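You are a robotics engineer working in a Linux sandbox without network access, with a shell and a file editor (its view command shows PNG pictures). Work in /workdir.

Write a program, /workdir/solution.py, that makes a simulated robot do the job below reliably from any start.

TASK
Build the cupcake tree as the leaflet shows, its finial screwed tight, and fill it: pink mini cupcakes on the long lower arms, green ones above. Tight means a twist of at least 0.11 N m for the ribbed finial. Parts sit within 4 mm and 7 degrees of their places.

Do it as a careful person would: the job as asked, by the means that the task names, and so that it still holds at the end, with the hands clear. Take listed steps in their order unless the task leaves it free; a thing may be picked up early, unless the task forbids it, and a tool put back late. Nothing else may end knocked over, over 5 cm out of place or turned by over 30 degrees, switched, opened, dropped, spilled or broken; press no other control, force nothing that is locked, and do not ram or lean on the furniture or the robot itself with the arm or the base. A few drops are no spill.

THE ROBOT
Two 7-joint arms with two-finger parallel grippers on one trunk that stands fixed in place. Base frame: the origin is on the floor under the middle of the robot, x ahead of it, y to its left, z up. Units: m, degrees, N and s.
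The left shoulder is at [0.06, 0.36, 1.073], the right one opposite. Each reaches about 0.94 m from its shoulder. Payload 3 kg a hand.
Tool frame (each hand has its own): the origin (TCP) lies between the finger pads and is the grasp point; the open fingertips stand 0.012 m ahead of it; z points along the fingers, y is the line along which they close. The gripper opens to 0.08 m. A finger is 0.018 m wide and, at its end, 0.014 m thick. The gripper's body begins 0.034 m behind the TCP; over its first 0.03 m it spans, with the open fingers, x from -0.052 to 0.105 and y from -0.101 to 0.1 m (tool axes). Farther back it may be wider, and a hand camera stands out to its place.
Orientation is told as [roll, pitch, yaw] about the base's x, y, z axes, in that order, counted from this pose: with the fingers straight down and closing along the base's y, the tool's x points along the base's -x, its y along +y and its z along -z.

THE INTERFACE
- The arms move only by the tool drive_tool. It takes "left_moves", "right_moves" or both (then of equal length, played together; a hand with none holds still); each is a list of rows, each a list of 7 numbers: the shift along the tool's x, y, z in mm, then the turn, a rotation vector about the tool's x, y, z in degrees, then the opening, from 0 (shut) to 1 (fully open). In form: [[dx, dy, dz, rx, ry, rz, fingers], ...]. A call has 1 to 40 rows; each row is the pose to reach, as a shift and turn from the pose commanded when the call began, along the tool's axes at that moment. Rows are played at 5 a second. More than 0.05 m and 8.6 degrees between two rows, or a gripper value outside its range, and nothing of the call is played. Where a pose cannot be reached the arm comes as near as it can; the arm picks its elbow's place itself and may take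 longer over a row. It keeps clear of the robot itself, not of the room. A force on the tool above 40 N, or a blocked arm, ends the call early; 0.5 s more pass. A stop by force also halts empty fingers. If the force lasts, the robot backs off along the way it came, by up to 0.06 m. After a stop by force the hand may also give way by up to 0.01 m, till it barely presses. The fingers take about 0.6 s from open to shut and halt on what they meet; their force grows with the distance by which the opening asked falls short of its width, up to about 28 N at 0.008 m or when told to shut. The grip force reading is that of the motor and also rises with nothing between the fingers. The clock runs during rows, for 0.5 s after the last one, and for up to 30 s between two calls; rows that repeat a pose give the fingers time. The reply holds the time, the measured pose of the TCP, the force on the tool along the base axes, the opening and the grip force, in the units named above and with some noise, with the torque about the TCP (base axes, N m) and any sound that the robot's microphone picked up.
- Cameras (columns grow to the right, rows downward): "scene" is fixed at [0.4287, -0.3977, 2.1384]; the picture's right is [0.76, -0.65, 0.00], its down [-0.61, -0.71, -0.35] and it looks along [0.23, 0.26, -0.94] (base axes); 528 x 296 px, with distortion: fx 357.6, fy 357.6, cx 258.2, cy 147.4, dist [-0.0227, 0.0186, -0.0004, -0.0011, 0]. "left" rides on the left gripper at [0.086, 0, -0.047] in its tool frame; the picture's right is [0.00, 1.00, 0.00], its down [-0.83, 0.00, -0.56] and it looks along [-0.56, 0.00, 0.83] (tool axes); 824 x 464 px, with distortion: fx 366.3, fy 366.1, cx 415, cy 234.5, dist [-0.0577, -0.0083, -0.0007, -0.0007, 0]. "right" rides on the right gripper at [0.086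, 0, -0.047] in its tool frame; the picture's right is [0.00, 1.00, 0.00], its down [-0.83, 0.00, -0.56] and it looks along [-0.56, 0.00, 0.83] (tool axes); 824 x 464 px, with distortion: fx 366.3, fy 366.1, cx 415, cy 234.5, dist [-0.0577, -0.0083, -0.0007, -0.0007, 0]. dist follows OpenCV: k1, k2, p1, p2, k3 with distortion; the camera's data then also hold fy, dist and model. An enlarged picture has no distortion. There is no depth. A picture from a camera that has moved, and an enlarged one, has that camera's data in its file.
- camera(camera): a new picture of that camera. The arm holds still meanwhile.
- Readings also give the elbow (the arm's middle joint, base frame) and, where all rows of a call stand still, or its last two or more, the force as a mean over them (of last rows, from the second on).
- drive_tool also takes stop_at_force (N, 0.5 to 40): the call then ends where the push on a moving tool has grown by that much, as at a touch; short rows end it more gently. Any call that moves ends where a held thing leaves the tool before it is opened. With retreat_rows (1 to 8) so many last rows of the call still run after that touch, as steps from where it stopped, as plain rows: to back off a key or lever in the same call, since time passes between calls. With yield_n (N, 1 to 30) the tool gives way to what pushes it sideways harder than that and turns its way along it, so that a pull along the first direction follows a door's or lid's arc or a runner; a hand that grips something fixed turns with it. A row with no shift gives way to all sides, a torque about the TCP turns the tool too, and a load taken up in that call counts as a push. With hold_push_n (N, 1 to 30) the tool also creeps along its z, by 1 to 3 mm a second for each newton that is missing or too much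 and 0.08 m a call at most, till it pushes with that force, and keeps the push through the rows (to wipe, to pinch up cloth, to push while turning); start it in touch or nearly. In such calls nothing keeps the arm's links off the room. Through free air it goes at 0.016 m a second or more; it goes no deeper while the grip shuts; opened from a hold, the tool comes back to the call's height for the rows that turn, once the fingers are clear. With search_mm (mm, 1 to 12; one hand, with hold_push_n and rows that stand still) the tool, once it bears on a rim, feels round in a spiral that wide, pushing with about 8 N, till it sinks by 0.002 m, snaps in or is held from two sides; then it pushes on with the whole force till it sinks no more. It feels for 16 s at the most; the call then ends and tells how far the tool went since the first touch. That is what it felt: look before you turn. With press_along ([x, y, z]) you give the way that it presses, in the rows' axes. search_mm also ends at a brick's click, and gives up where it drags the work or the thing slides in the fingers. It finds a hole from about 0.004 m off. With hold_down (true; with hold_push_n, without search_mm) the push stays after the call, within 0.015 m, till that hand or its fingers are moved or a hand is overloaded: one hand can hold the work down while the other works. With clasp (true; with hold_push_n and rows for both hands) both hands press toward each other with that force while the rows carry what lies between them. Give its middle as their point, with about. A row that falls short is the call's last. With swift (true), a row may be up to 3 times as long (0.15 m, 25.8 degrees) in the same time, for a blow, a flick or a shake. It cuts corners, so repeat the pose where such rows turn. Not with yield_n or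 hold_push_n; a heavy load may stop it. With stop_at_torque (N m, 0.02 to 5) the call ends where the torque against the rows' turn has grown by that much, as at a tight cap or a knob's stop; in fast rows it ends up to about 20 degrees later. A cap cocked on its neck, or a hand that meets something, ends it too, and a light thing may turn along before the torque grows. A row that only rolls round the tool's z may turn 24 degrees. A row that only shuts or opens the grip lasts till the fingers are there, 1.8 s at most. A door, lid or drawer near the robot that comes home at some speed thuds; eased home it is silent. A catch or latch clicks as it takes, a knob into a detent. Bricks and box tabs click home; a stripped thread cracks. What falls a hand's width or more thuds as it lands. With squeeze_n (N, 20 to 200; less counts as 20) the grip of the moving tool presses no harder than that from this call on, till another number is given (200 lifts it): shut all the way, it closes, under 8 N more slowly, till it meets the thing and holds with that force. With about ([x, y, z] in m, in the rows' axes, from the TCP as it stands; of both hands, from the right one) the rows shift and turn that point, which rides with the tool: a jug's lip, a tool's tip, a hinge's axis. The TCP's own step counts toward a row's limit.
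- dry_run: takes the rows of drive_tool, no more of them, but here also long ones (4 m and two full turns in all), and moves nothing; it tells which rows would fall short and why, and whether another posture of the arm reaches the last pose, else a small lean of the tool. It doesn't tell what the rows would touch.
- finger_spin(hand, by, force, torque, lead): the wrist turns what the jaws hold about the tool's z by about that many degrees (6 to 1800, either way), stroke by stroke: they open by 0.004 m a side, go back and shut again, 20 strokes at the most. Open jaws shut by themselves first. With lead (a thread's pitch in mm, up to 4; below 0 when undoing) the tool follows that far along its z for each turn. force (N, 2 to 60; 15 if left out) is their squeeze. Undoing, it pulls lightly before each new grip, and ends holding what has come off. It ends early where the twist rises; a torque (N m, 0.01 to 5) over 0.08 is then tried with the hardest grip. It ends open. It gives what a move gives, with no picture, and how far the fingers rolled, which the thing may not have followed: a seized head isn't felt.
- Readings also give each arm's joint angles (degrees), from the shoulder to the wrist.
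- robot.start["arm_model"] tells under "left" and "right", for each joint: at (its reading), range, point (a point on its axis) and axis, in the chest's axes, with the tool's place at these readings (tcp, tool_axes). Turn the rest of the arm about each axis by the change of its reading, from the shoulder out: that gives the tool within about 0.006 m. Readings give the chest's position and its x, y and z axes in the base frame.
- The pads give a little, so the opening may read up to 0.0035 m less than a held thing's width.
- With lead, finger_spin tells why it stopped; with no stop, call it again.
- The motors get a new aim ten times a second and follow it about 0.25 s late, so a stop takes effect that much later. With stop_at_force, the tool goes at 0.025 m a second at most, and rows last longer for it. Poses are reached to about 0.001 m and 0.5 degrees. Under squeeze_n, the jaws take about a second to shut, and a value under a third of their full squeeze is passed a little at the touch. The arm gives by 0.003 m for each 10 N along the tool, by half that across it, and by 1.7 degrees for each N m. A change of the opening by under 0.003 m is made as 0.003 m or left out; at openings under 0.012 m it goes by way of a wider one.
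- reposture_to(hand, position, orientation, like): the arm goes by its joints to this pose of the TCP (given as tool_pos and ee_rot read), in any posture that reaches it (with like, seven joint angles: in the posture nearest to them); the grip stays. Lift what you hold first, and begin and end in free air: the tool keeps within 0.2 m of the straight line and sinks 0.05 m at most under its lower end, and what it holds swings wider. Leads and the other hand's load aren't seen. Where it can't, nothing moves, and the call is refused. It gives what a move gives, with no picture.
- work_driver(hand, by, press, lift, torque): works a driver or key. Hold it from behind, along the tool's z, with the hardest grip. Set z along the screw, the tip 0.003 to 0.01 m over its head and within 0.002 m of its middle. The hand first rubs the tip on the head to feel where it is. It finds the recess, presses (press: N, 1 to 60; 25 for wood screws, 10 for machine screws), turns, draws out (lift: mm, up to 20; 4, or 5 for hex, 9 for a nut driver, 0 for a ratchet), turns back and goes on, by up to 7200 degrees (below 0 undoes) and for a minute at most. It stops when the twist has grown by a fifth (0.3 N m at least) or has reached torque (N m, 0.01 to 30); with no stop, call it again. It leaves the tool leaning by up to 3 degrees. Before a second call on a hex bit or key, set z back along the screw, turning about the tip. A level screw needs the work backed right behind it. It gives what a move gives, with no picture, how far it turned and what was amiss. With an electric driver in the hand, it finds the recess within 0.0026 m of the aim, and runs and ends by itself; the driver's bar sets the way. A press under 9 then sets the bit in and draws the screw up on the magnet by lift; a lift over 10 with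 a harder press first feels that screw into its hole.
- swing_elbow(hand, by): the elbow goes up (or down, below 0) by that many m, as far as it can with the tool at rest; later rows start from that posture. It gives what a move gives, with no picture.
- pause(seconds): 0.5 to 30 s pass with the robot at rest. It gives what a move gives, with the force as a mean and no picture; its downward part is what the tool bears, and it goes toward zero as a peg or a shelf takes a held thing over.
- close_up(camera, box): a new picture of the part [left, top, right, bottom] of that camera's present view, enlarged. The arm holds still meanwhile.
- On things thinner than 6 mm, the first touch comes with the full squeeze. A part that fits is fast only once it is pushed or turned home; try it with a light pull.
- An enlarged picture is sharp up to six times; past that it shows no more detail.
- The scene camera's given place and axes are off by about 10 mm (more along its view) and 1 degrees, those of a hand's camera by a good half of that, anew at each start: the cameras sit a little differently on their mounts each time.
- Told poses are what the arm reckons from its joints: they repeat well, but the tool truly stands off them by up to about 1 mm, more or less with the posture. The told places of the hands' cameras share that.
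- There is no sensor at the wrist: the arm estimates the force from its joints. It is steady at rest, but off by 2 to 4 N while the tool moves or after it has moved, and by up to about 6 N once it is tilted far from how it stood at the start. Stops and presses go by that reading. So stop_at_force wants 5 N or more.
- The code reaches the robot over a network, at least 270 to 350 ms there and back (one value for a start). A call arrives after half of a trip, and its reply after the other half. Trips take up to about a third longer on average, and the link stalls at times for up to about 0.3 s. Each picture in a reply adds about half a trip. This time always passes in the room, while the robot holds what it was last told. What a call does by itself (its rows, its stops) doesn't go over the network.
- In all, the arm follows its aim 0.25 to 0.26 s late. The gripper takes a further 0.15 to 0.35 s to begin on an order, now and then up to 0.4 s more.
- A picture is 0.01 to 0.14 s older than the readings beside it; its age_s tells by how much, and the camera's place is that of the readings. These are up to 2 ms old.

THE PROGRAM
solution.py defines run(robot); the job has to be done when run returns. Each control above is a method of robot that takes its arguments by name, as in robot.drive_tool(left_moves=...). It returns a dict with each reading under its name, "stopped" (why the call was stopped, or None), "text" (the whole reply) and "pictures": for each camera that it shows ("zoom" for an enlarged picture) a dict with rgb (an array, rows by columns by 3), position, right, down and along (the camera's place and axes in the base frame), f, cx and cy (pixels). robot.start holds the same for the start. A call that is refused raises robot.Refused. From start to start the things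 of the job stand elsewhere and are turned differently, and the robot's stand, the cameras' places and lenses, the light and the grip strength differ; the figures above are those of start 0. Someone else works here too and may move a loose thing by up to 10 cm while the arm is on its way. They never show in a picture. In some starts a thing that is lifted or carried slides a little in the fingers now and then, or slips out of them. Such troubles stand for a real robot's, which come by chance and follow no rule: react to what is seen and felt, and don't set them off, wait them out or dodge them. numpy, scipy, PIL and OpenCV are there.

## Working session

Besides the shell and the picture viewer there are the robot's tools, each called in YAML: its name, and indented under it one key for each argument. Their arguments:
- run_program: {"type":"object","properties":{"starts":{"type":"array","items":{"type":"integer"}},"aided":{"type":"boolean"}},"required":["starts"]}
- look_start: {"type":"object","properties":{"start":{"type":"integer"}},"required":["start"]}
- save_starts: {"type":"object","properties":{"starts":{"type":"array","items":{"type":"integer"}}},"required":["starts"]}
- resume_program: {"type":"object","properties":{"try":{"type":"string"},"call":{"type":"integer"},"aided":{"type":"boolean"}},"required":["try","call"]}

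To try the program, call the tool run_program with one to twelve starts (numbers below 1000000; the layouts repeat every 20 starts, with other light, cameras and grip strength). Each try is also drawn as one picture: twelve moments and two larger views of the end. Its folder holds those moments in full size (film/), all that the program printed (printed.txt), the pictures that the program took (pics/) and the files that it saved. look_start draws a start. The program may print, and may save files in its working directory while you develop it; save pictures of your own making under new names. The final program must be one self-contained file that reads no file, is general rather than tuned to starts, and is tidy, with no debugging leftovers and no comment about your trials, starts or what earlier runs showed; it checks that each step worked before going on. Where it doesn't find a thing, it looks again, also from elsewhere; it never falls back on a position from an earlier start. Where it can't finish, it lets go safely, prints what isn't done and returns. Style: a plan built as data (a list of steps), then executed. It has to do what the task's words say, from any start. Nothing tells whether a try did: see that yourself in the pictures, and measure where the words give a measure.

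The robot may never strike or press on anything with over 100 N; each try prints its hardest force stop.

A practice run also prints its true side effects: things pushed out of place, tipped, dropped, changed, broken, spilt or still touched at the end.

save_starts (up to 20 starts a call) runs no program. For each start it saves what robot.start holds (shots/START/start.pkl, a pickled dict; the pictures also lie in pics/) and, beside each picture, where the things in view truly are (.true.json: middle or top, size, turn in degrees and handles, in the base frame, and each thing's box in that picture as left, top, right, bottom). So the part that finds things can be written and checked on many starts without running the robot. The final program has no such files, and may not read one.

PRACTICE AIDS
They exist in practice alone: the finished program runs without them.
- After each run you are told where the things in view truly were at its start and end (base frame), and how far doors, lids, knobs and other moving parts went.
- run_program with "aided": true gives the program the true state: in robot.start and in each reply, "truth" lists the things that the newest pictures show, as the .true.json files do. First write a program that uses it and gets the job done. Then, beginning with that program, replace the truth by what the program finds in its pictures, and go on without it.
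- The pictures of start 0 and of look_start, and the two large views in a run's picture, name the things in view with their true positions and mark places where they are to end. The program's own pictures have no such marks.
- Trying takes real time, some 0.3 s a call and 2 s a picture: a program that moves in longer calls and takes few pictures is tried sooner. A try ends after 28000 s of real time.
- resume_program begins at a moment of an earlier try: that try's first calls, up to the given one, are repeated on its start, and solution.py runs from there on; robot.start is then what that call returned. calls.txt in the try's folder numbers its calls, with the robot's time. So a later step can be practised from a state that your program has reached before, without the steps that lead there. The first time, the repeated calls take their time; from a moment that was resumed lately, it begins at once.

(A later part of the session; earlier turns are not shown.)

```bash
cd /workdir; cat src/e_job.py | head -420
```

```text
# ---------------------------------------------------------------- the job

LOOKOUTS = [(0.66, 0.22, 1.05), (0.7, 0.34, 1.05), (0.72, 0.15, 1.06), (0.56, 0.3, 1.08)]  # x, |y|, z
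LOOKOUT_PITCH = 12
TABLE_HEIGHT, TABLE_SPAN = 0.78, 0.15  # where the mat is looked for
# The hand's yaw and pitch, and where it has the target: ahead, aside and below
CALIBRATION_VIEWS = [(0, 0, 0.04, 0, 0.16), (0, 18, 0, 0, 0.09), (55, 0, 0.02, 0.04, 0.1), (0, -12, 0.03, -0.04, 0.09),
                     (-60, -8, -0.02, 0, 0.07), (-115, 8, 0.02, 0, 0.08), (-170, 0, -0.03, 0, 0.12)]
PART_SPANS = [spread(3, 3, 1, 1, 1, 4), spread(7, 7, 2, 1, 1, 8)]
GRIP_SPANS = [spread(0.6, 1, 5, 0.5, 6, 0.5), spread(4, 1, 8, 0.5, 10, 0.5), spread(10, 1, 14, 2, 25, 3)]
# Where a part is tried next if it does not go in: mm, mm and degrees from its seat
TRIES = [(0, 0, 0), (0, 0, 0), (1.4, 0, 3), (-1.4, 0, -3), (0, 1.4, -3), (0, -1.4, 3)]
SLIDE = 0.008  # how far a part may slide between the fingers without its showing
HOLDER_DEPTH = 0.03
SETBACKS_IN_A_ROW, MOVES_PER_STEP = 5, 12


class Job:
    def __init__(self, robot):
        self.hands = [Hand(robot, side) for side in ("left", "right")]
        self.room = Room()
        self.kit = None  # the room as it was first seen
        self.views = []  # of the last survey

    # -- moving

    def travel(self, hand, pose):
        if gap(hand.aim, pose) > MM:
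            hand.follow(self.room.route(hand, pose))

    def make_way(self, hand):
        for other in self.hands:
            if other is not hand:
                self.travel(other, other.home)

    def nearest_hand(self, point):
        hand = min(self.hands, key=lambda hand: norm(hand.shoulder - point))
        self.make_way(hand)
        return hand

    # -- looking

    def survey(self, floor_span=MM):
        """Finds the loose parts anew, from one place after another until the whole kit is accounted for."""
        found, views = [part for part in self.room.parts if part.seat], []
        for x, y, z in LOOKOUTS:
            for hand in sorted(self.hands, key=lambda hand: hand.sign * hand.aim[1, 3]):
                hand.opening = FULL_OPENING
                self.travel(hand, frame(x, y * hand.sign, z, pitch=LOOKOUT_PITCH))
                views.append(hand.view())
            if self.room.floor is None:
                fits = [fit for view in views[-2:] for fit in view.search(HUB, 2, TABLE_HEIGHT, TABLE_SPAN)]
                floors = [fit.pose[2, 3] for fit in fits if fit.edges > 0.7]
                if not floors:
                    continue
                self.room.floor = np.median(floors)
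            if self.kit:
                found += [part for part in self.room.parts
                          if part not in found and any(view.shows(part) for view in views[-2:])]
            found += take_stock(views[-2:], self.room.floor, floor_span, found)
            if len(found) == sum(KIT.values()):
                break
        self.room.parts, self.views = found, views

    def calibrate(self, hand, target):
        """Finds how the hand's camera sits, from views of one part. Gives the mat's height as it saw it."""
        self.make_way(hand)
        sightings, misfit = [], np.inf
        for yaw, pitch, ahead, aside, height in CALIBRATION_VIEWS:
            poses = raised(frame(*target.mark, yaw * hand.sign, pitch) @ frame(-ahead, -aside, height),
                           np.arange(0, 0.05, 0.01))
            poses = poses[self.room.margin(hand, poses) > 0.01]
            if not len(poses):
                continue
            self.travel(hand, poses[0])
            slack = 14 if len(sightings) < 3 else 7
            view = hand.close_up(target.mark, target.kind.size + slack * MM)
            fit = view.locate(target.kind, target.pose, spread(slack, slack, slack, 1.5, 1.5, 6))
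            if fit.good:
                sightings.append((view.told, inv(view.pose) @ fit.pose))
                hand.fix, target.pose, misfit = adjust_camera(sightings, target)
        if len(sightings) < 5 or misfit > 0.5 * MM:
            hand.fix = np.eye(4)
            raise Trouble(f"the {hand.side} camera's views of a {target.kind.name} do not agree")
        return target.mark[2] - target.kind.mark[2] - target.kind.rest

    def measure(self, hand, part, yaw=None, spans=PART_SPANS):
        """Refines a part's pose: from where the hand is, or else from the side that the yaw gives."""
        kind = part.kind
        viewpoints = self.room.viewpoints(hand, part, heading(hand.aim) if yaw is None else yaw)
        for pose in ([hand.aim] if yaw is None else []) + viewpoints[:2]:
            self.travel(hand, pose)
            for _ in range(2):
                attempts = [(part.pose, span) for span in spans] + ([] if part.seat else kind.upsets(part.pose))
                radius = max(kind.size, kind.mark[0] if part.lies else 0) + 0.004
                fit = hand.close_up(part.mark, radius).best_fit(kind, attempts, floor=self.room.floor)
                if not fit.good:
                    break
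                before, part.pose = part.mark, kind.squared(fit.pose)
                if norm(part.mark - before) < 0.005:
                    return
        if not part.seat:
            self.room.parts.remove(part)
        raise Missing(part)

    def check(self, hand, part):
        """Makes sure, from where the hand is, that a part has not been moved."""
        fit = hand.view().locate(part.kind, part.pose, PART_SPANS[-1])
        if not fit.good or norm(carried(fit.pose, part.kind.mark) - part.mark) > SEEN_HOME:
            raise Missing(part)

    def check_neighbours(self, hand, part):
        """Makes sure that no cupcake has been put down beside the part."""
        view = hand.view()
        for kind in (PINK, GREEN):
            for fit in view.search(kind, 1, self.room.floor, MM, self.room.parts):
                stray = Part(kind, fit.pose)
                if norm(stray.mark - part.mark) < 0.1 and not any(map(stray.overlaps, self.room.parts)):
                    self.room.parts.append(stray)
                    raise Trouble(f"a {kind.name} has been moved")

    def confirm(self, part):
        """Takes a close look at a loose part that may be there, and counts it in if it is."""
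        hand = self.nearest_hand(part.mark)
        self.room.parts = [other for other in self.room.parts if other is not part] + [part]
        with suppress(Missing):
            self.measure(hand, part, hand.bearing(part.pose))

    def look_for(self, step):
        """Looks for parts that have got astray: where they were seen, on the empty seats, then lying on the table."""
        kind, room = step.kind, self.room
        for part in room.loose(kind):
            if all(norm(part.mark - stocked.mark) > SEEN_HOME for stocked in self.kit.loose(kind)):
                self.confirm(part)
        if not step.screw:
            for number in set(room.empty_seats(step)) - {number for _, number in room.perched(step)}:
                if lacking(kind, room.parts):
                    self.confirm(Part(kind, room.seats(step)[number][1]))
            room.note_seated(step)
        if kind.tilts and lacking(kind, room.parts):
            for part in find_fallen(self.views, kind, room.floor, room.parts):
                self.confirm(part)

    def measure_grip(self, hand, least_slide=0.0):
        """Finds how the load sits between the jaws."""
        kind = hand.load.kind
        view = hand.close_up(carried(hand.pose @ inv(hand.grip), kind.mark), kind.size + 0.008)
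        pose = view.told @ inv(CAMERA)
        attempts = [(pose @ inv(hand.grip), span) for span in GRIP_SPANS]
        fit = view.best_fit(kind.gripped(hand.grip), attempts, pose, lead=0.25)
        if not fit.good:
            raise Trouble(f"the {kind.name} does not sit in the {hand.side} hand as it should")
        if gap(pose, fit.pose @ hand.grip) > least_slide:
            hand.grip = inv(fit.pose) @ pose

    # -- handling

    def pick(self, hand, part, grip, lift):
        """Picks the part up, unless a close look shows that another grip should be chosen."""
        kind, expected = part.kind, part.pose
        hand.opening = kind.opening
        self.travel(hand, raised(part.pose @ grip, kind.hover))
        self.measure(hand, part)
        self.check_neighbours(hand, part)
        if gap(expected, part.pose) > 0.008 and self.room.margin(hand, part.pose @ grip[None])[0] < TIGHT:
            return False
        over = raised(part.pose @ grip, kind.hover)
        if gap(hand.aim, over) > 0.012:
            self.travel(hand, over)
        hand.settle(raised(over, -0.015))
        if not hand.approach(part.pose @ grip, force=6 if kind.soft else 8):
            hand.go(over)
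            raise Trouble(f"the {hand.side} hand met something over the {kind.name}")
        if kind.soft:
            hand.pinch(kind.width)
        else:
            hand.set_jaws(0.0)
        hand.load, hand.grip, hand.source, part.seat = part, inv(part.pose) @ hand.pose, hand.pose, None
        if abs(hand.width - kind.width) > 0.003:
            self.release(hand)
            raise Trouble(f"the {hand.side} hand did not get hold of the {kind.name}")
        hand.go(raised(hand.aim, lift), stride=0.012)
        return True

    def release(self, hand, back=0.0):
        kind, hand.load = hand.load.kind, None
        hand.set_jaws(kind.opening)
        if back:
            hand.go(hand.aim @ frame(z=back))
        hand.go(hand.drawn_in(raised(hand.aim, kind.hover), -0.005))

    def lower(self, hand, seat, depth, stop):
        """Feels the load down along the seat's axis, and tells whether it got there."""
        def height():
            return (inv(seat) @ hand.pose @ inv(hand.grip))[2, 3]

        soft = hand.load.kind.soft
        goal = stop if stop or soft else -SLIDE
        for force in (6, 9, 12):
            before = height()
            touched = hand.feel(hand.aim @ inv(hand.grip) @ frame(z=goal - before) @ hand.grip, force)
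            if height() < stop + FELT_HOME:
                return touched or goal == stop
            if soft or height() > min(before - MM, depth - 0.002):
                break
        return goal != stop and height() < SLIDE

    def carry(self, hand, seat, depth, stop):
        """Brings the load over a seat, if the hand has room there as it now holds the load."""
        poses = seat @ raised(hand.grip, np.array([stop, depth + APPROACH]))
        if self.room.low().margin(hand, poses, hand.load).min() < -0.006:
            raise Trouble(f"the {hand.load.kind.name} has slid too far in the {hand.side} hand")
        if gap(hand.aim, poses[-1]) > 0.008:
            self.travel(hand, poses[-1])

    def insert(self, hand, seat, depth, stop=0.0):
        """Brings the load into a seat. Where it catches, it is lifted and tried a little aside."""
        self.carry(hand, seat, depth, stop)
        for x, y, yaw in TRIES:
            self.measure_grip(hand)
            self.carry(hand, seat, depth, stop)
            aim = seat @ frame(x * MM, y * MM, 0, yaw)
            hand.settle(aim @ frame(z=depth + 0.004) @ hand.grip)
            if self.lower(hand, aim, depth, stop):
                return
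            hand.go(aim @ frame(z=depth + APPROACH) @ hand.grip)
        raise Trouble(f"the {hand.load.kind.name} does not go in")

    def shift(self, part, sites):
        """Stands the part on one of these sites of the mat, and tells whether a hand has room for that."""
        plan = plan_shift(self.room, self.hands, part, sites, part.kind.more_grips)
        if plan:
            hand, grip, site = plan
            self.make_way(hand)
            if self.pick(hand, part, grip, part.kind.hover):
                self.insert(hand, site, HOLDER_DEPTH)
                part.pose = site
                self.release(hand)
        return bool(plan)

    def make_room(self, part):
        """Moves away a cupcake that stands close to the part, and tells whether one could be moved."""
        others = sorted(self.room.parts, key=lambda other: norm(other.mark - part.mark))[1:]
        return any(self.shift(other, self.room.open_sites(self.kit, other)[:3]) for other in others
                   if other.kind.soft and not other.seat and not other.lies and norm(other.mark - part.mark) < 0.07)

    def stand_up(self, part):
        kind, plan = part.kind, plan_righting(self.room, self.kit, self.hands, part)
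        if not plan:
            if self.make_room(part):
                return
            raise Trouble(f"no hand has room to stand up the {kind.name}")
        hand, grip, site = plan
        self.make_way(hand)
        if self.pick(hand, part, grip, kind.hover):
            self.travel(hand, raised(site @ hand.grip, kind.hover))
            hand.approach(site @ hand.grip, force=6)
            part.pose = site if tilt(site) > TOPPLED else kind.stood(site, self.room.floor)
            self.release(hand, back=0.02)
            self.measure(hand, part, hand.bearing(site))

    def empty_hands(self):
        """Puts back what a hand still holds."""
        for hand in self.hands:
            hand.bend_elbow()
            if hand.load and hand.holds_load():
                try:
                    self.insert(hand, hand.load.pose, HOLDER_DEPTH)
                except Trouble:
                    self.travel(hand, raised(hand.source, hand.load.kind.hover))
                    hand.approach(hand.source, force=6)
            if hand.load:
                self.release(hand)

    # -- steps

    def prepare(self):
        self.room = Room()
        self.survey(floor_span=0.01)
        floors = []
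        for hand in self.hands:
            targets = self.room.loose(HUB) + self.room.loose(LONG_ARM)
            if not targets:
                raise Trouble("the kit is not to be seen")
            x, y, z = LOOKOUTS[0]
            floors.append(self.calibrate(hand, min(targets, key=lambda part: norm(part.mark - (x, y * hand.sign, z)))))
        self.room.floor = np.mean(floors)

    def note_kit(self):
        unseen = [kind.name for kind in KIT if lacking(kind, self.room.parts)]
        if unseen:
            raise Trouble("not to be found: " + ", ".join(unseen))
        self.kit = Room(self.room.floor, map(copy, self.room.parts))
        self.room.holders = np.vstack([carried(part.pose, part.kind.holder * MM)
                                       for part in self.room.parts if part.kind.holder is not None])

    def place_foot(self, step):
        foot, = self.room.loose(FOOT)
        hand = self.nearest_hand(foot.mark)
        self.measure(hand, foot, hand.bearing(foot.pose), spans=())
        foot.pose, site = choose_site(self.room, self.hands, foot)
        plan = plan_shift(self.room, [hand], foot, [site], FOOT.grips)
        if not plan:
            raise Trouble("no hand has room to move the foot")
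        if self.pick(hand, foot, plan[1], lift=0.015):
            hand.go(raised(site @ hand.grip, 0.015), stride=0.012)
            foot.pose = site
            hand.go(site @ hand.grip, stride=0.005)
            self.release(hand)
            self.measure(hand, foot)
            foot.seat = step.name, 0

    def place_next(self, step):
        kind = step.kind
        for part in self.room.loose(kind):
            if part.lies:
                return self.stand_up(part)
        move = next_move(self.room, self.hands, step, kind.grips)
        if move.margin < MM and self.make_room(move.part):
            return None
        if move.margin < MM and kind.more_grips is not None:
            grips = kind.grips if step.screw else kind.more_grips
            move = max(move, next_move(self.room.low(), self.hands, step, grips), key=lambda move: move.margin)
            sites = handy_sites(self.room, self.kit, self.hands, step, move, grips) if move.margin < MM else []
            if self.shift(move.part, sites):
                return None
        margin, hand, part, number, turn, grip = move
        if margin < -0.003:
            raise Trouble(f"no hand has room to place a {kind.name}")
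        part.pose = part.pose @ turn
        self.make_way(hand)
        base, seat = self.room.seats(step)[number]
        hand.opening = kind.opening
        if not self.room.perched(step):
            self.measure(hand, base, heading(seat @ grip))
            _, seat = self.room.seats(step)[number]
        if not self.pick(hand, part, grip, kind.hover):
            return None
        self.measure_grip(hand, least_slide=0.005)
        if base.kind is FOOT:
            self.carry(hand, seat, step.depth, step.stop)
            self.check(hand, base)
        self.insert(hand, seat, step.depth, step.stop)
        tight = not step.screw or any(hand.tighten() for _ in range(5))
        part.pose = seat
        self.release(hand)
        if not tight:
            raise Trouble(f"the {kind.name} does not get tight")
        self.measure(hand, part)
        return self.room.note_seated(step)

    def to_do(self, step):
        return len(self.room.empty_seats(step)) if step.base else 1 - len(self.room.placed(step.name))

    def do(self, step):
        if self.to_do(step):
            self.look_for(step)
        if len(self.room.loose(step.kind)) < self.to_do(step):
            raise Trouble(f"a {step.kind.name} is not to be found")
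        for _ in range(MOVES_PER_STEP):
            if not self.to_do(step):
                return
            (self.place_next if step.base else self.place_foot)(step)
        raise Trouble(f"a {step.kind.name} does not stay in its place")

    def work(self):
        self.empty_hands()
        if not self.kit:
            self.prepare()
        self.survey()
        if not self.kit:
            self.note_kit()
        for step in PLAN:
            self.do(step)

    def progress(self):
        return sum(bool(part.seat) for part in self.room.parts)

    def finish(self):
        self.empty_hands()
        for hand in self.hands:
            self.travel(hand, hand.home)


def run(robot):
    job = Job(robot)
    setbacks = []  # how far the job had got at each
    while setbacks.count(job.progress()) < SETBACKS_IN_A_ROW:
        try:
            job.work()
            break
        except Exception as trouble:  # whatever it was, the work begins anew with empty hands and a fresh look
            print("Setback:", trouble)
            if isinstance(trouble, Missing) and trouble.part.kind is FOOT:
                trouble.part.seat = None
            setbacks.append(job.progress())
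    try:
        job.finish()
    except Exception as trouble:
        print("The hands could not be drawn back:", trouble)
    undone = list(dropwhile(lambda step: not job.to_do(step), PLAN))
    print("Not done: " + ", ".join(step.name for step in undone) if undone else "The tree is built and filled.")
```

```bash
cd /workdir; cat src/a_shapes.py
```

```text
"""Builds the cupcake tree, screws its finial tight and fills it with cupcakes.

Parts are found by fitting their edges and colours to the pictures of the hand cameras, which are
calibrated first. Hands, grips and routes are chosen for reach and clearance. PLAN lists the steps.

Poses are 4x4 matrices in the base frame. A hand's frame has its origin at the TCP, z from the
fingers up to the wrist, y along the jaws' travel and the camera on the side of -x.
"""
from contextlib import suppress
from copy import copy
from dataclasses import dataclass
from itertools import dropwhile, permutations, product
from typing import NamedTuple

import cv2
import numpy as np
from numpy.linalg import inv, norm
from scipy.optimize import least_squares
from scipy.spatial import ConvexHull, cKDTree
from scipy.spatial.transform import Rotation

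MM, DEGREE = 0.001, np.pi / 180
UP = np.array([0.0, 0.0, 1.0])


class Trouble(Exception):
    """Something did not turn out as planned."""


class Missing(Trouble):
    def __init__(self, part):
        super().__init__(f"a {part.kind.name} is not where it should be")
        self.part = part


# ---------------------------------------------------------------- poses

def frame(x=0.0, y=0.0, z=0.0, yaw=0.0, pitch=0.0):
    c, s, cp, sp = (f(a * DEGREE) for a in (yaw, pitch) for f in (np.cos, np.sin))
    return np.array([[c * cp, -s, c * sp, x], [s * cp, c, s * sp, y], [-sp, 0, cp, z], [0, 0, 0, 1]])


def motion(steps):
    """The poses for rows of a shift and a rotation vector."""
    steps = np.asarray(steps, float)
    poses = np.zeros(steps.shape[:-1] + (4, 4))
    poses[..., :3, :3] = Rotation.from_rotvec(steps[..., 3:]).as_matrix()
    poses[..., :3, 3], poses[..., 3, 3] = steps[..., :3], 1
    return poses


def step_of(pose):
    return np.r_[pose[:3, 3], Rotation.from_matrix(pose[:3, :3]).as_rotvec()]


def spread(x, y, z, roll, pitch, yaw):
    """How far a pose may be off, from mm and degrees."""
    return np.array([x * MM, y * MM, z * MM, roll * DEGREE, pitch * DEGREE, yaw * DEGREE])


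def turned(pose, vectors):
    return vectors @ np.swapaxes(pose[..., :3, :3], -1, -2)


def carried(pose, points):
    return turned(pose, points) + pose[..., None, :3, 3] if np.ndim(points) > 1 else (pose @ [*points, 1])[..., :3]


def raised(poses, heights):
    lift = np.zeros_like(poses)
    lift[..., 2, 3] = 1
    return poses + np.multiply.outer(heights, lift)


def heading(poses):
    return np.arctan2(-poses[..., 0, 1], poses[..., 1, 1]) / DEGREE


def banked(angle):
    return motion((0, 0, 0, angle * DEGREE, 0, 0))


def bank(pose):
    """The turn about the x axis, from upright."""
    return np.arctan2(pose[2, 1], pose[2, 2]) / DEGREE


def course(pose):
    """The heading of the x axis, however the pose is banked."""
    return np.arctan2(pose[1, 0], pose[0, 0]) / DEGREE


def tilt(poses):
    return np.arccos(np.clip(poses[..., 2, 2], -1, 1)) / DEGREE


def gap(pose, other):
    """How far two poses are apart; a degree counts as a millimetre."""
    return norm(step_of(inv(pose) @ other) / spread(1, 1, 1, 1, 1, 1)) * MM


def upright(pose, point=(0, 0, 0)):
    """The pose stood up straight about a point of it."""
    return frame(*carried(pose, point), yaw=heading(pose)) @ frame(*-np.array(point))


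def wrapped(angle, period=360):
    return (angle + period / 2) % period - period / 2


def unit(vectors):
    return vectors / (norm(vectors, axis=-1, keepdims=True) + 1e-12)


# ---------------------------------------------------------------- the kit (shapes are given in mm)

# An edge point is a row: place, tangent, the normals of its two faces, and when it shows.
NEVER, OUTLINE, VALLEY, RIDGE = range(4)


def ring(radius, z, count=12, x=0, phase=0):
    angles = phase * DEGREE + np.linspace(0, 2 * np.pi, count, endpoint=False)
    return np.c_[x + radius * np.cos(angles), radius * np.sin(angles), np.full(count, z)]


def hexagon(width, z):
    return ring(width / np.sqrt(3), z, 6, phase=30)


def edge_rows(places, tangents, normal, other_normal, shows):
    columns = np.broadcast_arrays(places * MM, unit(tangents), unit(normal), unit(other_normal))
    return np.c_[np.hstack(columns), np.full(len(places), shows)]


def lathe(*profile, x=0):
    """The rings of a round body from its profile of (radius, height, shows), from the top down."""
    rows = []
    for (r0, z0, _), (r, z, shows), (r1, z1, _) in zip(profile, profile[1:], profile[2:]):
        out = ring(1, 0, int(np.clip(3 * r, 16, 72)))
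        rows.append(edge_rows(r * out + (x, 0, z), np.cross(UP, out), (z0 - z) * out + (r - r0) * UP,
                              (z - z1) * out + (r1 - r) * UP, shows))
    return np.vstack(rows)


def line(start, end, normal, other_normal, shows, spacing):
    shares = np.linspace(0.15, 0.85, max(3, int(norm(end - start) / spacing)))[:, None]
    return edge_rows(start + shares * (end - start), end - start, normal, other_normal, shows)


def solid(corners, shows, spacing):
    """The edges of the convex body with these corners."""
    hull = ConvexHull(corners)
    normals = hull.equations[:, :3]
    return np.vstack([line(*hull.points[np.delete(hull.simplices[i], k)], normals[i], normals[j], shows, spacing)
                      for i, neighbours in enumerate(hull.neighbors) for k, j in enumerate(neighbours)
                      if i < j and normals[i] @ normals[j] < 0.999])


def flanks(radius, z, other_radius, other_z, spacing):
    """The outlines of a cone's side."""
    edges = solid(np.vstack([ring(radius, z, 36), ring(other_radius, other_z, 36)]), OUTLINE, spacing)
    return edges[abs(edges[:, 5]) > 0.5]


def block(xs, ys, zs):
    return np.array([(x, y, z) for x in xs for y in ys for z in zs], float)


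def hole(corners):
    return np.vstack([line(a, b, UP, UP, RIDGE, 1.6) for a, b in zip(corners, np.roll(corners, 1, axis=0))])


def grips(point, yaws, pitches):
    return np.array([frame(*np.array(point) * MM, yaw, pitch) for pitch in pitches for yaw in yaws])


class Righting(NamedTuple):
    """How a part that lies on its side or its head is stood up."""
    point: tuple    # where the jaws take it
    setback: float  # how far the TCP stays behind that point
    tilts: tuple    # at which it is let go, the best first; from over TOPPLED it only drops onto its side


@dataclass(eq=False)
class Kind:
    name: str
    edges: np.ndarray
    colours: list       # (colour, whether it is there, points); the first is the one to look for
    mark: tuple         # the point that cameras aim at
    size: float         # the radius of a close-up
    symmetry: float     # the turn after which it fits its seat again
    grips: np.ndarray   # the hand's poses in the part's frame
    opening: float      # the jaws' width before gripping
    width: float        # and while they hold it
    rest: float = 0.0   # the origin's height over the mat, in the kit
    sunk: float = 0.0   # its lowest point that shows when it stands
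    hover: float = 0.055  # the lift that frees it, and from where the hand sees it
    soft: bool = False
    more_grips: np.ndarray = None  # a wider choice, for a part that has fallen or been moved
    holder: np.ndarray = None  # points of what it stands on in the kit
    tilts: tuple = ()   # how it may be pitched when it has fallen; the first is how it stands on the bare mat
    righting: Righting = None
    certain: tuple = (0.35, 0.85)  # how well edges and colours must agree where it is searched for
    underside: list = ()  # the colours that show when its top is turned away
    clear: float = 0.8  # how well its edges agree, standing, when no other pose need be tried

    def __post_init__(self):
        self.mark = np.array(self.mark) * MM
        self.colours, self.underside = ([(colour, there, np.vstack(points) * MM) for colour, there, *points in side]
                                        for side in (self.colours, self.underside))
        _, chosen = np.unique(np.round(self.edges[:, :3] / 0.007), axis=0, return_index=True)
        self.hull = self.edges[chosen, :3]

    @property
    def rolls(self):
        return self.symmetry < 30

    def upsets(self, pose):
        """Guesses and spans for a part that was taken to have this pose, but may have turned or tipped."""
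        if not self.tilts:
            return [(pose, spread(7, 7, 1, 0.3, 0.3, self.symmetry / 2))]
        if self.rolls:
            turns = [frame(yaw=heading(pose) + turn, pitch=pitch)
                     for pitch in self.tilts for turn in (range(0, 360, 30) if pitch else [0])]
        else:
            turns = [frame(yaw=course(pose), pitch=pitch) for pitch in self.tilts]
            turns += [frame(yaw=course(pose), pitch=pitch) @ banked(angle)
                      for pitch in (-12, 10, 32) for angle in range(30, 360, 30) if tilt(pose) > 5]
        pivot = self.mark if tilt(pose) > TOPPLED else self.colours[0][2].mean(0)
        guesses = [frame(*carried(pose, pivot)) @ turn @ frame(*-pivot) for turn in turns]
        guesses = [raised(guess, carried(pose - guess, self.mark)[2]) for guess in guesses]
        return [(guesses[0], spread(9, 9, 12, 1, 1, 8))] + [(guess, spread(8, 9, 12, 14, 10, 8)) for guess in guesses]

    def squared(self, pose):
        """The pose in which a banked arm is gripped: the hand follows a third of the bank, the jaws undo the rest."""
        if self.rolls or not self.tilts or abs(bank(pose)) > STEEPEST_BANK:
            return pose
        return pose @ frame(z=0.004) @ banked(-2 / 3 * bank(pose)) @ frame(z=-0.004)

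    def stood(self, pose, floor):
        """The pose that the part drops into when it is let go nearly upright on the mat."""
        bottom = self.hull[:, 2].min()
        return frame(*carried(pose, bottom * UP)[:2], floor, course(pose), self.tilts[0]) @ frame(z=-bottom)

    def gripped(self, grip):
        """The kind as the camera sees it past the fingers that hold it."""
        def shows(points):
            x, y, z = carried(inv(grip), points[:, :3]).T
            return (x < -0.009) | (z < -0.014) | (abs(y) < self.width / 2 - 0.002)

        seen = copy(self)
        seen.edges, seen.sunk = self.edges[shows(self.edges)], -np.inf
        seen.edges[:, :2] *= SQUEEZED if self.soft else 1
        seen.colours = [(colour, there, points[shows(points)]) for colour, there, points in self.colours
                        if shows(points).any()]
        return seen


AXIS = (0, 0, NEVER)
POCKET_RADIUS, HUB_HEIGHT, CUP_FLOOR = 21, 80, 11.2
SQUEEZED = 0.96  # how wide a soft part is between the jaws
TOPPLED = 40     # the tilt from which a part lies on its side
STEEPEST_BANK = 58  # of an arm that is still gripped by its bar

FOOT = Kind(
    "foot",
    np.vstack([lathe((0, 40, NEVER), (19, 40, RIDGE), (19, 10, VALLEY), (75, 9, OUTLINE), (75, 0, OUTLINE), AXIS),
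               hole(hexagon(16.6, 40))]),
    [("brass", True, ring(14, 40)), ("pale", True, ring(48, 10, 24), ring(68, 10, 24)),
     ("pale", False, ring(86, 5, 24))],
    mark=(0, 0, 40), size=0.03, symmetry=60, grips=grips((0, 0, 30), range(0, 360, 10), (0, -8, -14)),
    opening=0.06, width=0.037)

POST = Kind(
    "post",
    np.vstack([solid(np.vstack([hexagon(16, 34), hexagon(16, 185), hexagon(10, 192)]), RIDGE, 5),
               solid(np.vstack([hexagon(16, 0), hexagon(16, 20)]), OUTLINE, 2),
               lathe((0, 34, NEVER), (14, 34, RIDGE), (14, 28, OUTLINE), (0, 28, NEVER)),
               lathe((0, 208, NEVER), (3, 208, OUTLINE), (4, 206.5, OUTLINE), (4, 192, NEVER))]),
    [("brass", True, ring(12, 33)), ("brass", False, ring(22, 30)), ("pale", True, ring(18, 25)),
     ("brass", False, block([0], [0], range(50, 150, 10)))],
    mark=(0, 0, 30), size=0.2, symmetry=60, grips=grips((0, 0, 182), range(30, 390, 60), (0, -8, -15)),
    opening=0.036, width=0.016, rest=0.004, sunk=0.028, holder=ring(22, 28, 24), certain=(0.45, 0.5))

POCKETS = [frame(yaw=yaw) @ frame(x=POCKET_RADIUS) for yaw in (0, 120, 240)]
HUB = Kind(
    "hub",
    np.vstack([lathe((0, 80, NEVER), (29, 80, RIDGE), (29, 54, NEVER), (13, 40, NEVER), (13, 0, NEVER), AXIS),
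               hole(hexagon(16.6, 80))]
              + [hole(carried(pocket, ring(8.4 / np.sqrt(2), 80, 4, phase=45))) for pocket in POCKETS]),
    [("pale", True, ring(14, 80), ring(27, 80)), ("pale", False, ring(38, 80, 24))],
    mark=(0, 0, 80), size=0.036, symmetry=120, grips=grips((0, 0, 79), range(0, 360, 5), (0,)),
    opening=0.074, width=0.0565, holder=ring(7, 22, 24))


def arm_kind(name, length, holds, height, leans, hover, slant):
    """An arm: its origin is where the peg meets the bar, and the cup lies along x."""
    bar, peg = (solid(block((-4, end), (-4, 4), heights), OUTLINE, 2)
                for end, heights in ((length - 22, (0, 8)), (4, (-24, 0))))
    edges = np.vstack([
        lathe((0, CUP_FLOOR, NEVER), (17.5, CUP_FLOOR, VALLEY), (21.5, 20.3, NEVER), x=length),
        lathe((0, 20.3, NEVER), (21.5, 20.3, RIDGE), (23.6, 20.3, RIDGE), (19.5, 8, NEVER), x=length),
        lathe((30, 8, NEVER), (19.5, 8, RIDGE), (0, 8, NEVER), x=length),
        bar[abs(bar[:, 3]) > 0.5], peg[abs(peg[:, 5]) > 0.5],
        *(line(*block([x], (-3.8, 3.8), [z]), np.array([-1, 0, -0.2]), facing * UP, shows, 0.6)
          for x, z, facing, shows in ((length - 20.3, 8, 1, VALLEY), (-3.8, 7.8, 1, RIDGE), (-4, 0.2, 1, VALLEY),
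                                      (-3.8, -23.8, -1, RIDGE)))])
    along = range(2, length - 26, 3)
    colours = [("brass", True, ring(8, 15, x=length), ring(19, 19, x=length)),
               ("brass", False, ring(31, 20, x=length, phase=15)), ("brass", False, block((-15, -19, -23), [0], [6])),
               ("brass", True, block(along, [0], [6])), ("brass", True, block(along[:4], [0], [6])),
               ("brass", False, block(along[:5], (-11, 11), [6]))]
    rack = np.r_[block((-12, 0, 12), range(-24, 25, 8), (0, -15)), block((length - 6, length + 6), (-6, 6), (8, -5, -18))]
    hold = holds[0], 0, height
    return Kind(name, edges, colours, mark=(length, 0, 20.3), size=0.035, symmetry=360,
                grips=np.r_[grips(hold, [0], leans), grips(hold, [180], -np.array(leans))], holder=rack,
                more_grips=np.vstack([grips((x, 0, height - 2), (0, 180), range(-35, 36, 5)) for x in holds]),
                opening=0.018, width=0.0072, rest=0.03, hover=hover, tilts=(slant, 8, 22, 36, 50),
                righting=Righting((0, 0, -0.0165), 0.008, (28, 90, 102)), certain=(0.48, 0.85))


LONG_ARM = arm_kind("long arm", 90, (48, 38, 28, 18), 12.5, (0, 5), hover=0.055, slant=16)
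SHORT_ARM = arm_kind("short arm", 50, (13.5, 7), 14.5, (0, -10), hover=0.08, slant=26)

FINIAL = Kind(
    "finial",
    lathe((0, 36, NEVER), (10, 36, RIDGE), (14.7, 31, RIDGE), (14.7, 17, RIDGE), (8, 12, NEVER), (8, 8, NEVER),
          (13, 4.1, OUTLINE), (13, 0, OUTLINE), AXIS),
    [("brass", True, ring(5, 36), ring(11, 30), ring(9, 16)), ("brass", False, ring(24, 24))],
    mark=(0, 0, 22), size=0.026, symmetry=15, grips=grips((0, 0, 27), range(0, 360, 15), (0,)),
    more_grips=grips((0, 0, 25), range(0, 360, 15), range(-30, 31, 10)), opening=0.046, width=0.028,
    tilts=(0, 90, 136), righting=Righting((0, 0, 0.022), 0.004, (14, 26, 70)), clear=0.65)


def cupcake_kind(colour):
    edges = np.vstack([lathe((0, 49, NEVER), (4, 49, NEVER), (8, 43, NEVER), (21, 23.5, VALLEY), (22.6, 23.5, NEVER),
                             (16.3, 0, OUTLINE), AXIS),
                       lathe((22.4, 30, NEVER), (22.4, 22.3, VALLEY), (0, 16, NEVER)),
                       lathe(AXIS, (14, 39, NEVER), AXIS), flanks(22.6, 22.3, 16.3, 0, 2)])
    colours = [(colour, True, ring(5, 42), ring(13, 31)), (colour, False, ring(26, 30))]
    return Kind(colour + " cupcake", edges, colours, mark=(0, 0, 24), size=0.032, symmetry=5,
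                grips=grips((0, 0, 24.5), range(0, 360, 5), (0, 8, -8, 15)), opening=0.056, width=0.0427, soft=True,
                more_grips=grips((0, 0, 25.5), range(0, 360, 10), range(-24, 25, 8)), tilts=(0, 30, 74, 107, 130),
                underside=[("paper", True, ring(5, 3), ring(12, 9)), ("paper", False, ring(30, 14))],
                righting=Righting((0, 0, 0.024), 0.004, (14, 26, 70)), certain=(0.42, 0.85), clear=0.65)


PINK, GREEN = cupcake_kind("pink"), cupcake_kind("green")


class Step(NamedTuple):
    """Parts of one kind go onto the parts that an earlier step has placed."""
    name: str
    kind: Kind
    base: str           # the earlier step
    seats: list         # the parts' poses in the frame of each base
    depth: float        # the way down from the first touch to the seat
    stop: float = 0.0   # where the hand stops on that way; from there the part slides or is screwed down
    screw: bool = False


POCKET_SEATS = [frame(yaw=yaw) @ frame(POCKET_RADIUS * MM, 0, HUB_HEIGHT * MM) for yaw in (0, 120, 240)]
PLAN = [
    Step("foot", FOOT, None, [frame()], depth=0.002),
    Step("post", POST, "foot", [frame(z=0.012)], depth=0.028),
    Step("lower hub", HUB, "post", [frame(z=0.034)], depth=0.174, stop=0.068),
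    Step("long arms", LONG_ARM, "lower hub", POCKET_SEATS, depth=0.024),
    Step("upper hub", HUB, "lower hub", [frame(z=HUB_HEIGHT * MM, yaw=60)], depth=0.094),
    Step("short arms", SHORT_ARM, "upper hub", POCKET_SEATS, depth=0.024),
    Step("finial", FINIAL, "upper hub", [frame(z=HUB_HEIGHT * MM)], depth=0.014, stop=0.01, screw=True),
    Step("pink cupcakes", PINK, "long arms", [frame(0.09, 0, CUP_FLOOR * MM)], depth=0.01),
    Step("green cupcakes", GREEN, "short arms", [frame(0.05, 0, CUP_FLOOR * MM)], depth=0.01),
]
KIT = {FOOT: 1, HUB: 2, PINK: 3, GREEN: 3, LONG_ARM: 3, SHORT_ARM: 3, POST: 1, FINIAL: 1}
THREAD_PITCH_MM, FINIAL_TORQUE = 1.25, 0.18
APPROACH = 0.012  # how far over its first touch a part is carried


def lacking(kind, parts):
    return KIT[kind] - sum(part.kind is kind for part in parts)


@dataclass(eq=False)
class Part:
    kind: Kind
    pose: np.ndarray
    seat: tuple = None   # (the step's name, the seat's number) once it is on the tree

    @property
    def mark(self):
        return carried(self.pose, self.kind.mark)

    @property
    def points(self):
        return carried(self.pose, self.kind.hull)

    @property
    def lies(self):
        """Whether it has rolled onto its side or its head."""
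        return (tilt(self.pose) if self.kind.rolls else abs(bank(self.pose))) > TOPPLED

    def overlaps(self, other):
        return np.mean(cKDTree(other.points).query(self.points)[0] < 0.006) > 0.2
```

```bash
cd /workdir; cat src/c_hand.py; cat dev/t53.py; cat dev/t42.py; cat dev/build.py; ls runs/058_start8 | tail -30
```

```text
# ---------------------------------------------------------------- the hands

TOOL = np.diag([-1.0, 1, -1, 1])
CAMERA = frame(-0.0857, 0, 0.0476, pitch=-34.21) @ np.diag([1.0, 1, -1, 1])[:, [1, 0, 2, 3]]
FULL_OPENING, JAW_STEP, ROWS_PER_CALL = 0.08, 0.0028, 21
WRIST_HEIGHT, WRIST_OFFSET, WRIST_WIDTH, WRIST_RADIUS, STRETCH = 0.207, 0.088, 0.075, 0.055, 0.719
ROLL_MIDDLE, ROLL_RANGE, INWARD_LEAN, STRAIGHT_ELBOW = -45, 156, 38, 27
LIGHT_SQUEEZE = 0.25  # between the grip force of empty jaws and that of a pinch
FELT_HOME = 0.0025    # how near its goal a touch must be


class Hand:
    def __init__(self, robot, side):
        self.robot, self.side, self.readings = robot, side, robot.start
        self.sign = 1 if side == "left" else -1
        self.shoulder = np.array(robot.start["chest position"]) + (0.06, 0.36 * self.sign, 0)
        self.home = frame(*self.shoulder + (0.36, 0.09 * self.sign, 0))
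        self.optics = robot.start["pictures"][side]
        self.aim = told_pose(self.optics) @ inv(CAMERA)
        self.bias = self.aim[:3, 3] - self.reading("tool_pos")
        self.opening = min(FULL_OPENING, self.width)
        self.fix = np.eye(4)  # from the camera's told pose to its true one
        self.white = white_of(self.optics)
        self.load = None      # the part between the jaws
        self.grip = None      # the hand's pose in that part's frame
        self.source = None    # the hand's pose when it took the part

    def reading(self, name):
        return np.array(self.readings[f"{self.side}_{name}"])

    @property
    def width(self):
        return float(self.reading("gripper_width"))

    @property
    def span(self):
        """How far apart the jaws are on the way."""
        return self.load.kind.width if self.load else self.opening

    @property
    def pose(self):
        pose = frame(*self.reading("tool_pos") + self.bias)
        pose[:3, :3] = Rotation.from_euler("xyz", self.reading("ee_rot"), degrees=True).as_matrix()
        return pose

    def bearing(self, poses):
        return np.arctan2(poses[..., 1, 3] - self.shoulder[1], poses[..., 0, 3] - self.shoulder[0]) / DEGREE

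    def roll(self, poses):
        """The last joint's angle from the middle of its range."""
        return wrapped(self.sign * (heading(poses) - self.bearing(poses)) - ROLL_MIDDLE)

    def wrist(self, poses):
        """The wrist's middle, and the direction along its axle to the side where the forearm joins it."""
        axis = poses[..., :3, 2]
        top = poses[..., :3, 3] + WRIST_HEIGHT * axis
        outward = (top - self.shoulder) * (1, 1, 0)
        outward = unit(outward - axis * (outward * axis).sum(-1, keepdims=True))
        return top - WRIST_OFFSET * outward, self.sign * np.cross(outward, axis)

    def stretch_left(self, poses):
        return STRETCH - norm(self.wrist(poses)[0] - self.shoulder, axis=-1)

    def wrist_gap(self, poses, cloud):
        middle, along = self.wrist(poses)
        return cKDTree(cloud).query([middle, middle + WRIST_WIDTH * along])[0].min(0) - WRIST_RADIUS

    def reach(self, poses):
        """How far the arm is from its limits; a degree of the wrist counts as a millimetre."""
        inward = unit((self.shoulder - poses[..., :3, 3]) * (1, 1, 0))
        lean = np.arcsin((inward * poses[..., :3, 2]).sum(-1)) / DEGREE
        angle_left = np.minimum(ROLL_RANGE - abs(self.roll(poses)), INWARD_LEAN - lean)
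        return np.minimum(self.stretch_left(poses), angle_left * MM)

    def drawn_in(self, pose, slack):
        """The pose, moved toward the shoulder if it leaves the arm less slack than that."""
        inward = unit((self.shoulder - pose[:3, 3]) * (1, 1, 0))
        return frame(*inward * max(0.0, 1.1 * (slack - self.stretch_left(pose)))) @ pose

    def bend_elbow(self):
        """Rows cannot draw back an arm whose elbow has gone through straight, so it goes by its joints."""
        joints = self.reading("joint angles")
        if joints[3] < STRAIGHT_ELBOW:
            joints[3] = 2 * STRAIGHT_ELBOW
            place = self.drawn_in(self.pose, 0.025)[:3, 3] - self.bias
            self.readings = self.robot.reposture_to(hand=self.side, position=place.tolist(), like=joints.tolist(),
                                                    orientation=self.reading("ee_rot").tolist())
            self.aim = self.pose

    def glide(self, start, end, stride):
        """The poses of a straight move that turns the way that the wrist can."""
        turn = self.sign * (self.roll(end) - self.roll(start)) + self.bearing(end) - self.bearing(start)
        shift = end[:3, 3] - start[:3, 3]
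        lean, last_lean = (step_of(inv(upright(pose)) @ pose) for pose in (start, end))
        count = int(max(norm(shift) / stride, np.hypot(turn, norm(last_lean - lean) / DEGREE) / 7.8)) + 1
        return [frame(*start[:3, 3] + share * shift, heading(start) + share * turn)
                @ motion(lean + share * (last_lean - lean)) for share in np.arange(1, count + 1) / count]

    def drive(self, poses, **options):
        """Plays the poses as rows, and tells why the arm stopped early if it did."""
        for first in range(0, len(poses), ROWS_PER_CALL):
            batch = [self.drawn_in(pose, 0.0015) for pose in poses[first:first + ROWS_PER_CALL]]
            rows = [[*step_of(TOOL @ inv(self.aim) @ pose @ TOOL) / spread(1, 1, 1, 1, 1, 1),
                     self.opening / FULL_OPENING] for pose in batch]
            self.readings = self.robot.drive_tool(**{self.side + "_moves": np.array(rows).tolist()}, **options)
            if self.readings["stopped"]:
                self.aim = self.pose
                return self.readings["stopped"]
            self.aim = batch[-1]
        return None

    def follow(self, poses):
        stopped = self.drive(poses)
        if stopped or gap(self.pose, poses[-1]) > 0.012:
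            self.aim = self.pose
            raise Trouble(f"the {self.side} hand did not get where it should: {stopped or 'out of reach'}")

    def go(self, pose, stride=0.02):
        self.follow(self.glide(self.aim, pose, stride))

    def settle(self, pose):
        """Goes to a pose close by, and takes out the error with which the arm follows."""
        for _ in range(3):
            self.aim = self.pose
            self.go(pose)
            if norm(self.pose[:2, 3] - pose[:2, 3]) < 0.5 * MM:
                break

    def feel(self, pose, force):
        """Moves slowly toward the pose, and tells whether it met something."""
        stopped = self.drive(self.glide(self.aim, pose, 0.02), stop_at_force=force)
        if stopped and "left the tool" in stopped:
            raise Trouble(f"the {self.side} hand lost what it held")
        return bool(stopped)

    def approach(self, pose, force):
        """Feels its way to the pose, and tells whether it got there.

        The force is only estimated, so a stop counts when it comes twice at one place.
        """
        left = np.inf
        while self.feel(pose, force):
            before, left = left, gap(self.pose, pose)
            if not FELT_HOME < left < before - 2 * MM:
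                return left <= FELT_HOME
        return True

    def set_jaws(self, width, rows=3):
        self.opening = width
        self.drive([self.aim] * rows)

    def pinch(self, width):
        """Closes lightly on a soft part.

        Jaws that halt short of the opening asked go on to squeeze hard. So they close to just clear of the
        part, and are then asked for a little less than their shortest step, which takes them past their aim.
        """
        self.set_jaws(width + JAW_STEP, rows=1)
        for share in (0.83, 0.92):
            if self.width > width + JAW_STEP / 2:
                self.set_jaws(self.width - share * JAW_STEP, rows=1)
        self.opening = self.width + 0.5 * MM

    def holds_load(self):
        if not self.load.kind.soft:
            return self.width > self.load.kind.width / 2
        return np.mean([self.robot.pause(seconds=0.5)[f"{self.side}_gripper_force"] for _ in range(6)]) > LIGHT_SQUEEZE

    def tighten(self):
        """Screws for some turns, and tells whether the twist rose to the finial's torque."""
        self.readings = self.robot.finger_spin(hand=self.side, by=1800, force=20, torque=FINIAL_TORQUE,
                                               lead=THREAD_PITCH_MM)
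        self.aim, self.opening = self.pose, self.width
        return "rose to the torque" in self.readings["text"]

    def view(self):
        return View(self.robot.camera(camera=self.side)["pictures"][self.side], self.fix, self.white)

    def close_up(self, point, radius):
        lens = Lens(self.optics, self.pose @ CAMERA @ self.fix)
        share = max(1 / 6, 2 * radius * lens.scale(point) / lens.size[1])
        if share > 0.8:
            return self.view()
        half = share * lens.size / 2
        middle = np.clip(lens.project(point), half, lens.size - half)
        box = np.round(np.r_[middle - half, middle + half]).astype(int).tolist()
        return View(self.robot.close_up(camera=self.side, box=box)["pictures"]["zoom"], self.fix, self.white)


from t42 import *
def decide(j):
    step=next(s for s in PLAN if j.to_do(s)); kind=step.kind; t=time.time()
    for p in j.room.loose(kind):
        if p.lies:
            r=plan_righting(j.room,j.kit,j.hands,p); print('  righting',r and (r[0].side,tilt(p.pose@r[1]).round(),(r[2][:3,3]*1e3).round(),tilt(r[2]).round())); return
    d=lambda m:'%.1f %s seat %d at %s hold %.0f yaw %.0f lean %.0f'%(m.margin*1e3,m.hand.side,m.seat,(m.part.mark*1e3).round(),m.grip[0,3]*1e3,heading(m.grip),np.degrees(np.arcsin(m.grip[2,0])))
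    m=next_move(j.room,j.hands,step,kind.grips); print('  plain',d(m))
    if m.margin<MM:
        m=max(m,next_move(j.room.low(),j.hands,step,kind.more_grips),key=lambda m:m.margin); print('  more',d(m))
        if m.margin<MM:
            s=handy_sites(j.room,j.kit,j.hands,step,m,kind.more_grips); r=plan_shift(j.room,j.hands,m.part,s,kind.more_grips)
            print('  shift',len(s),r and (r[0].side,'hold',r[1][0,3],'tilt',tilt(m.part.pose@r[1]).round(),'margin',j.room.ease(r[0],m.part,m.part.pose@r[1][None])*1e3,(r[2][:3,3]*1e3).round(),course(r[2])))
    print('  %.1fs'%(time.time()-t))
    if m.margin>MM and j.to_do(step)>1 and any(tilt(p.pose)>5 for p in j.room.loose(kind) if p is not m.part):
        m.part.pose=j.room.seats(step)[m.seat][1]; m.part.seat=step.name,m.seat; decide(j)
if __name__=='__main__':
    for f in ('057_start3/state164','057_start3/state181','057_start8/state163','057_start8/state171','054_start40/state220','054_start40/state288','054_start40/state314','055_start40/state323','056_start3/state190','056_start3/state134'):
        j=state('../runs/%s.pk'%f); print(f)
        if f.startswith('055'): p,=j.room.loose(SHORT_ARM); p.pose=SHORT_ARM.squared(p.pose)
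        decide(j)
from lib import *
import pickle,sys
K={k.name:k for k in KIT}
class U(pickle.Unpickler):
    def persistent_load(s,p): return K[p[1]] if p[0]=='kind' else None if p[0]=='robot' else globals()[p[1]]
def state(f):
    j=U(open(f,'rb')).load()
    if j.kit and not isinstance(POST.holder,tuple): j.room.holders=np.vstack([carried(p.pose,p.kind.holder*MM) for p in j.kit.parts if p.kind.holder is not None])
    return j
if __name__=='__main__':
  for f in sorted(glob.glob('../runs/048_start3[57]/state*.pk'),key=lambda f:(f.split('/')[2],int(f.split('state')[1][:-3]))):
    j=state(f); step=next(s for s in PLAN if j.to_do(s))
    if not step.base: 
        foot,=j.room.loose(FOOT); a,b=choose_site(j.room,j.hands,foot); print('site',(b[:2,3]*1e3).round(),heading(b).round()); continue
    m=next_move(j.room,j.hands,step,step.kind.grips)
    print(f[12:],step.name,'%.1f'%(m.margin*1e3),m.hand.side,m.part.seat,m.seat,(m.part.mark*1e3).round(),heading(m.grip).round(),tilt(m.grip).round())
import sys,glob
src=''.join(open(f).read() for f in sorted(glob.glob('/workdir/src/?_*.py')))
a=sys.argv[1:]
if a and a[0]=='final': open('/workdir/solution.py','w').write(src); print(len(src.split('\n')),'lines'); sys.exit()
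res=(a[0],int(a[1])) if len(a)>1 else None
open('/workdir/solution.py','w').write(src+'\n\nRESUME=%r; STOP=%r\n'%(res,None)+open('/workdir/dev/harness.py').read())
357_short.jpg
357_short.pkl
371_short.jpg
371_short.pkl
373_short.jpg
373_short.pkl
calls.txt
film
film.png
log.txt
pics
printed.txt
solution.py
state109.pk
state129.pk
state150.pk
state173.pk
state193.pk
state215.pk
state236.pk
state283.pk
state303.pk
state322.pk
state338.pk
state354.pk
state370.pk
state39.pk
state55.pk
state73.pk
state92.pk
```

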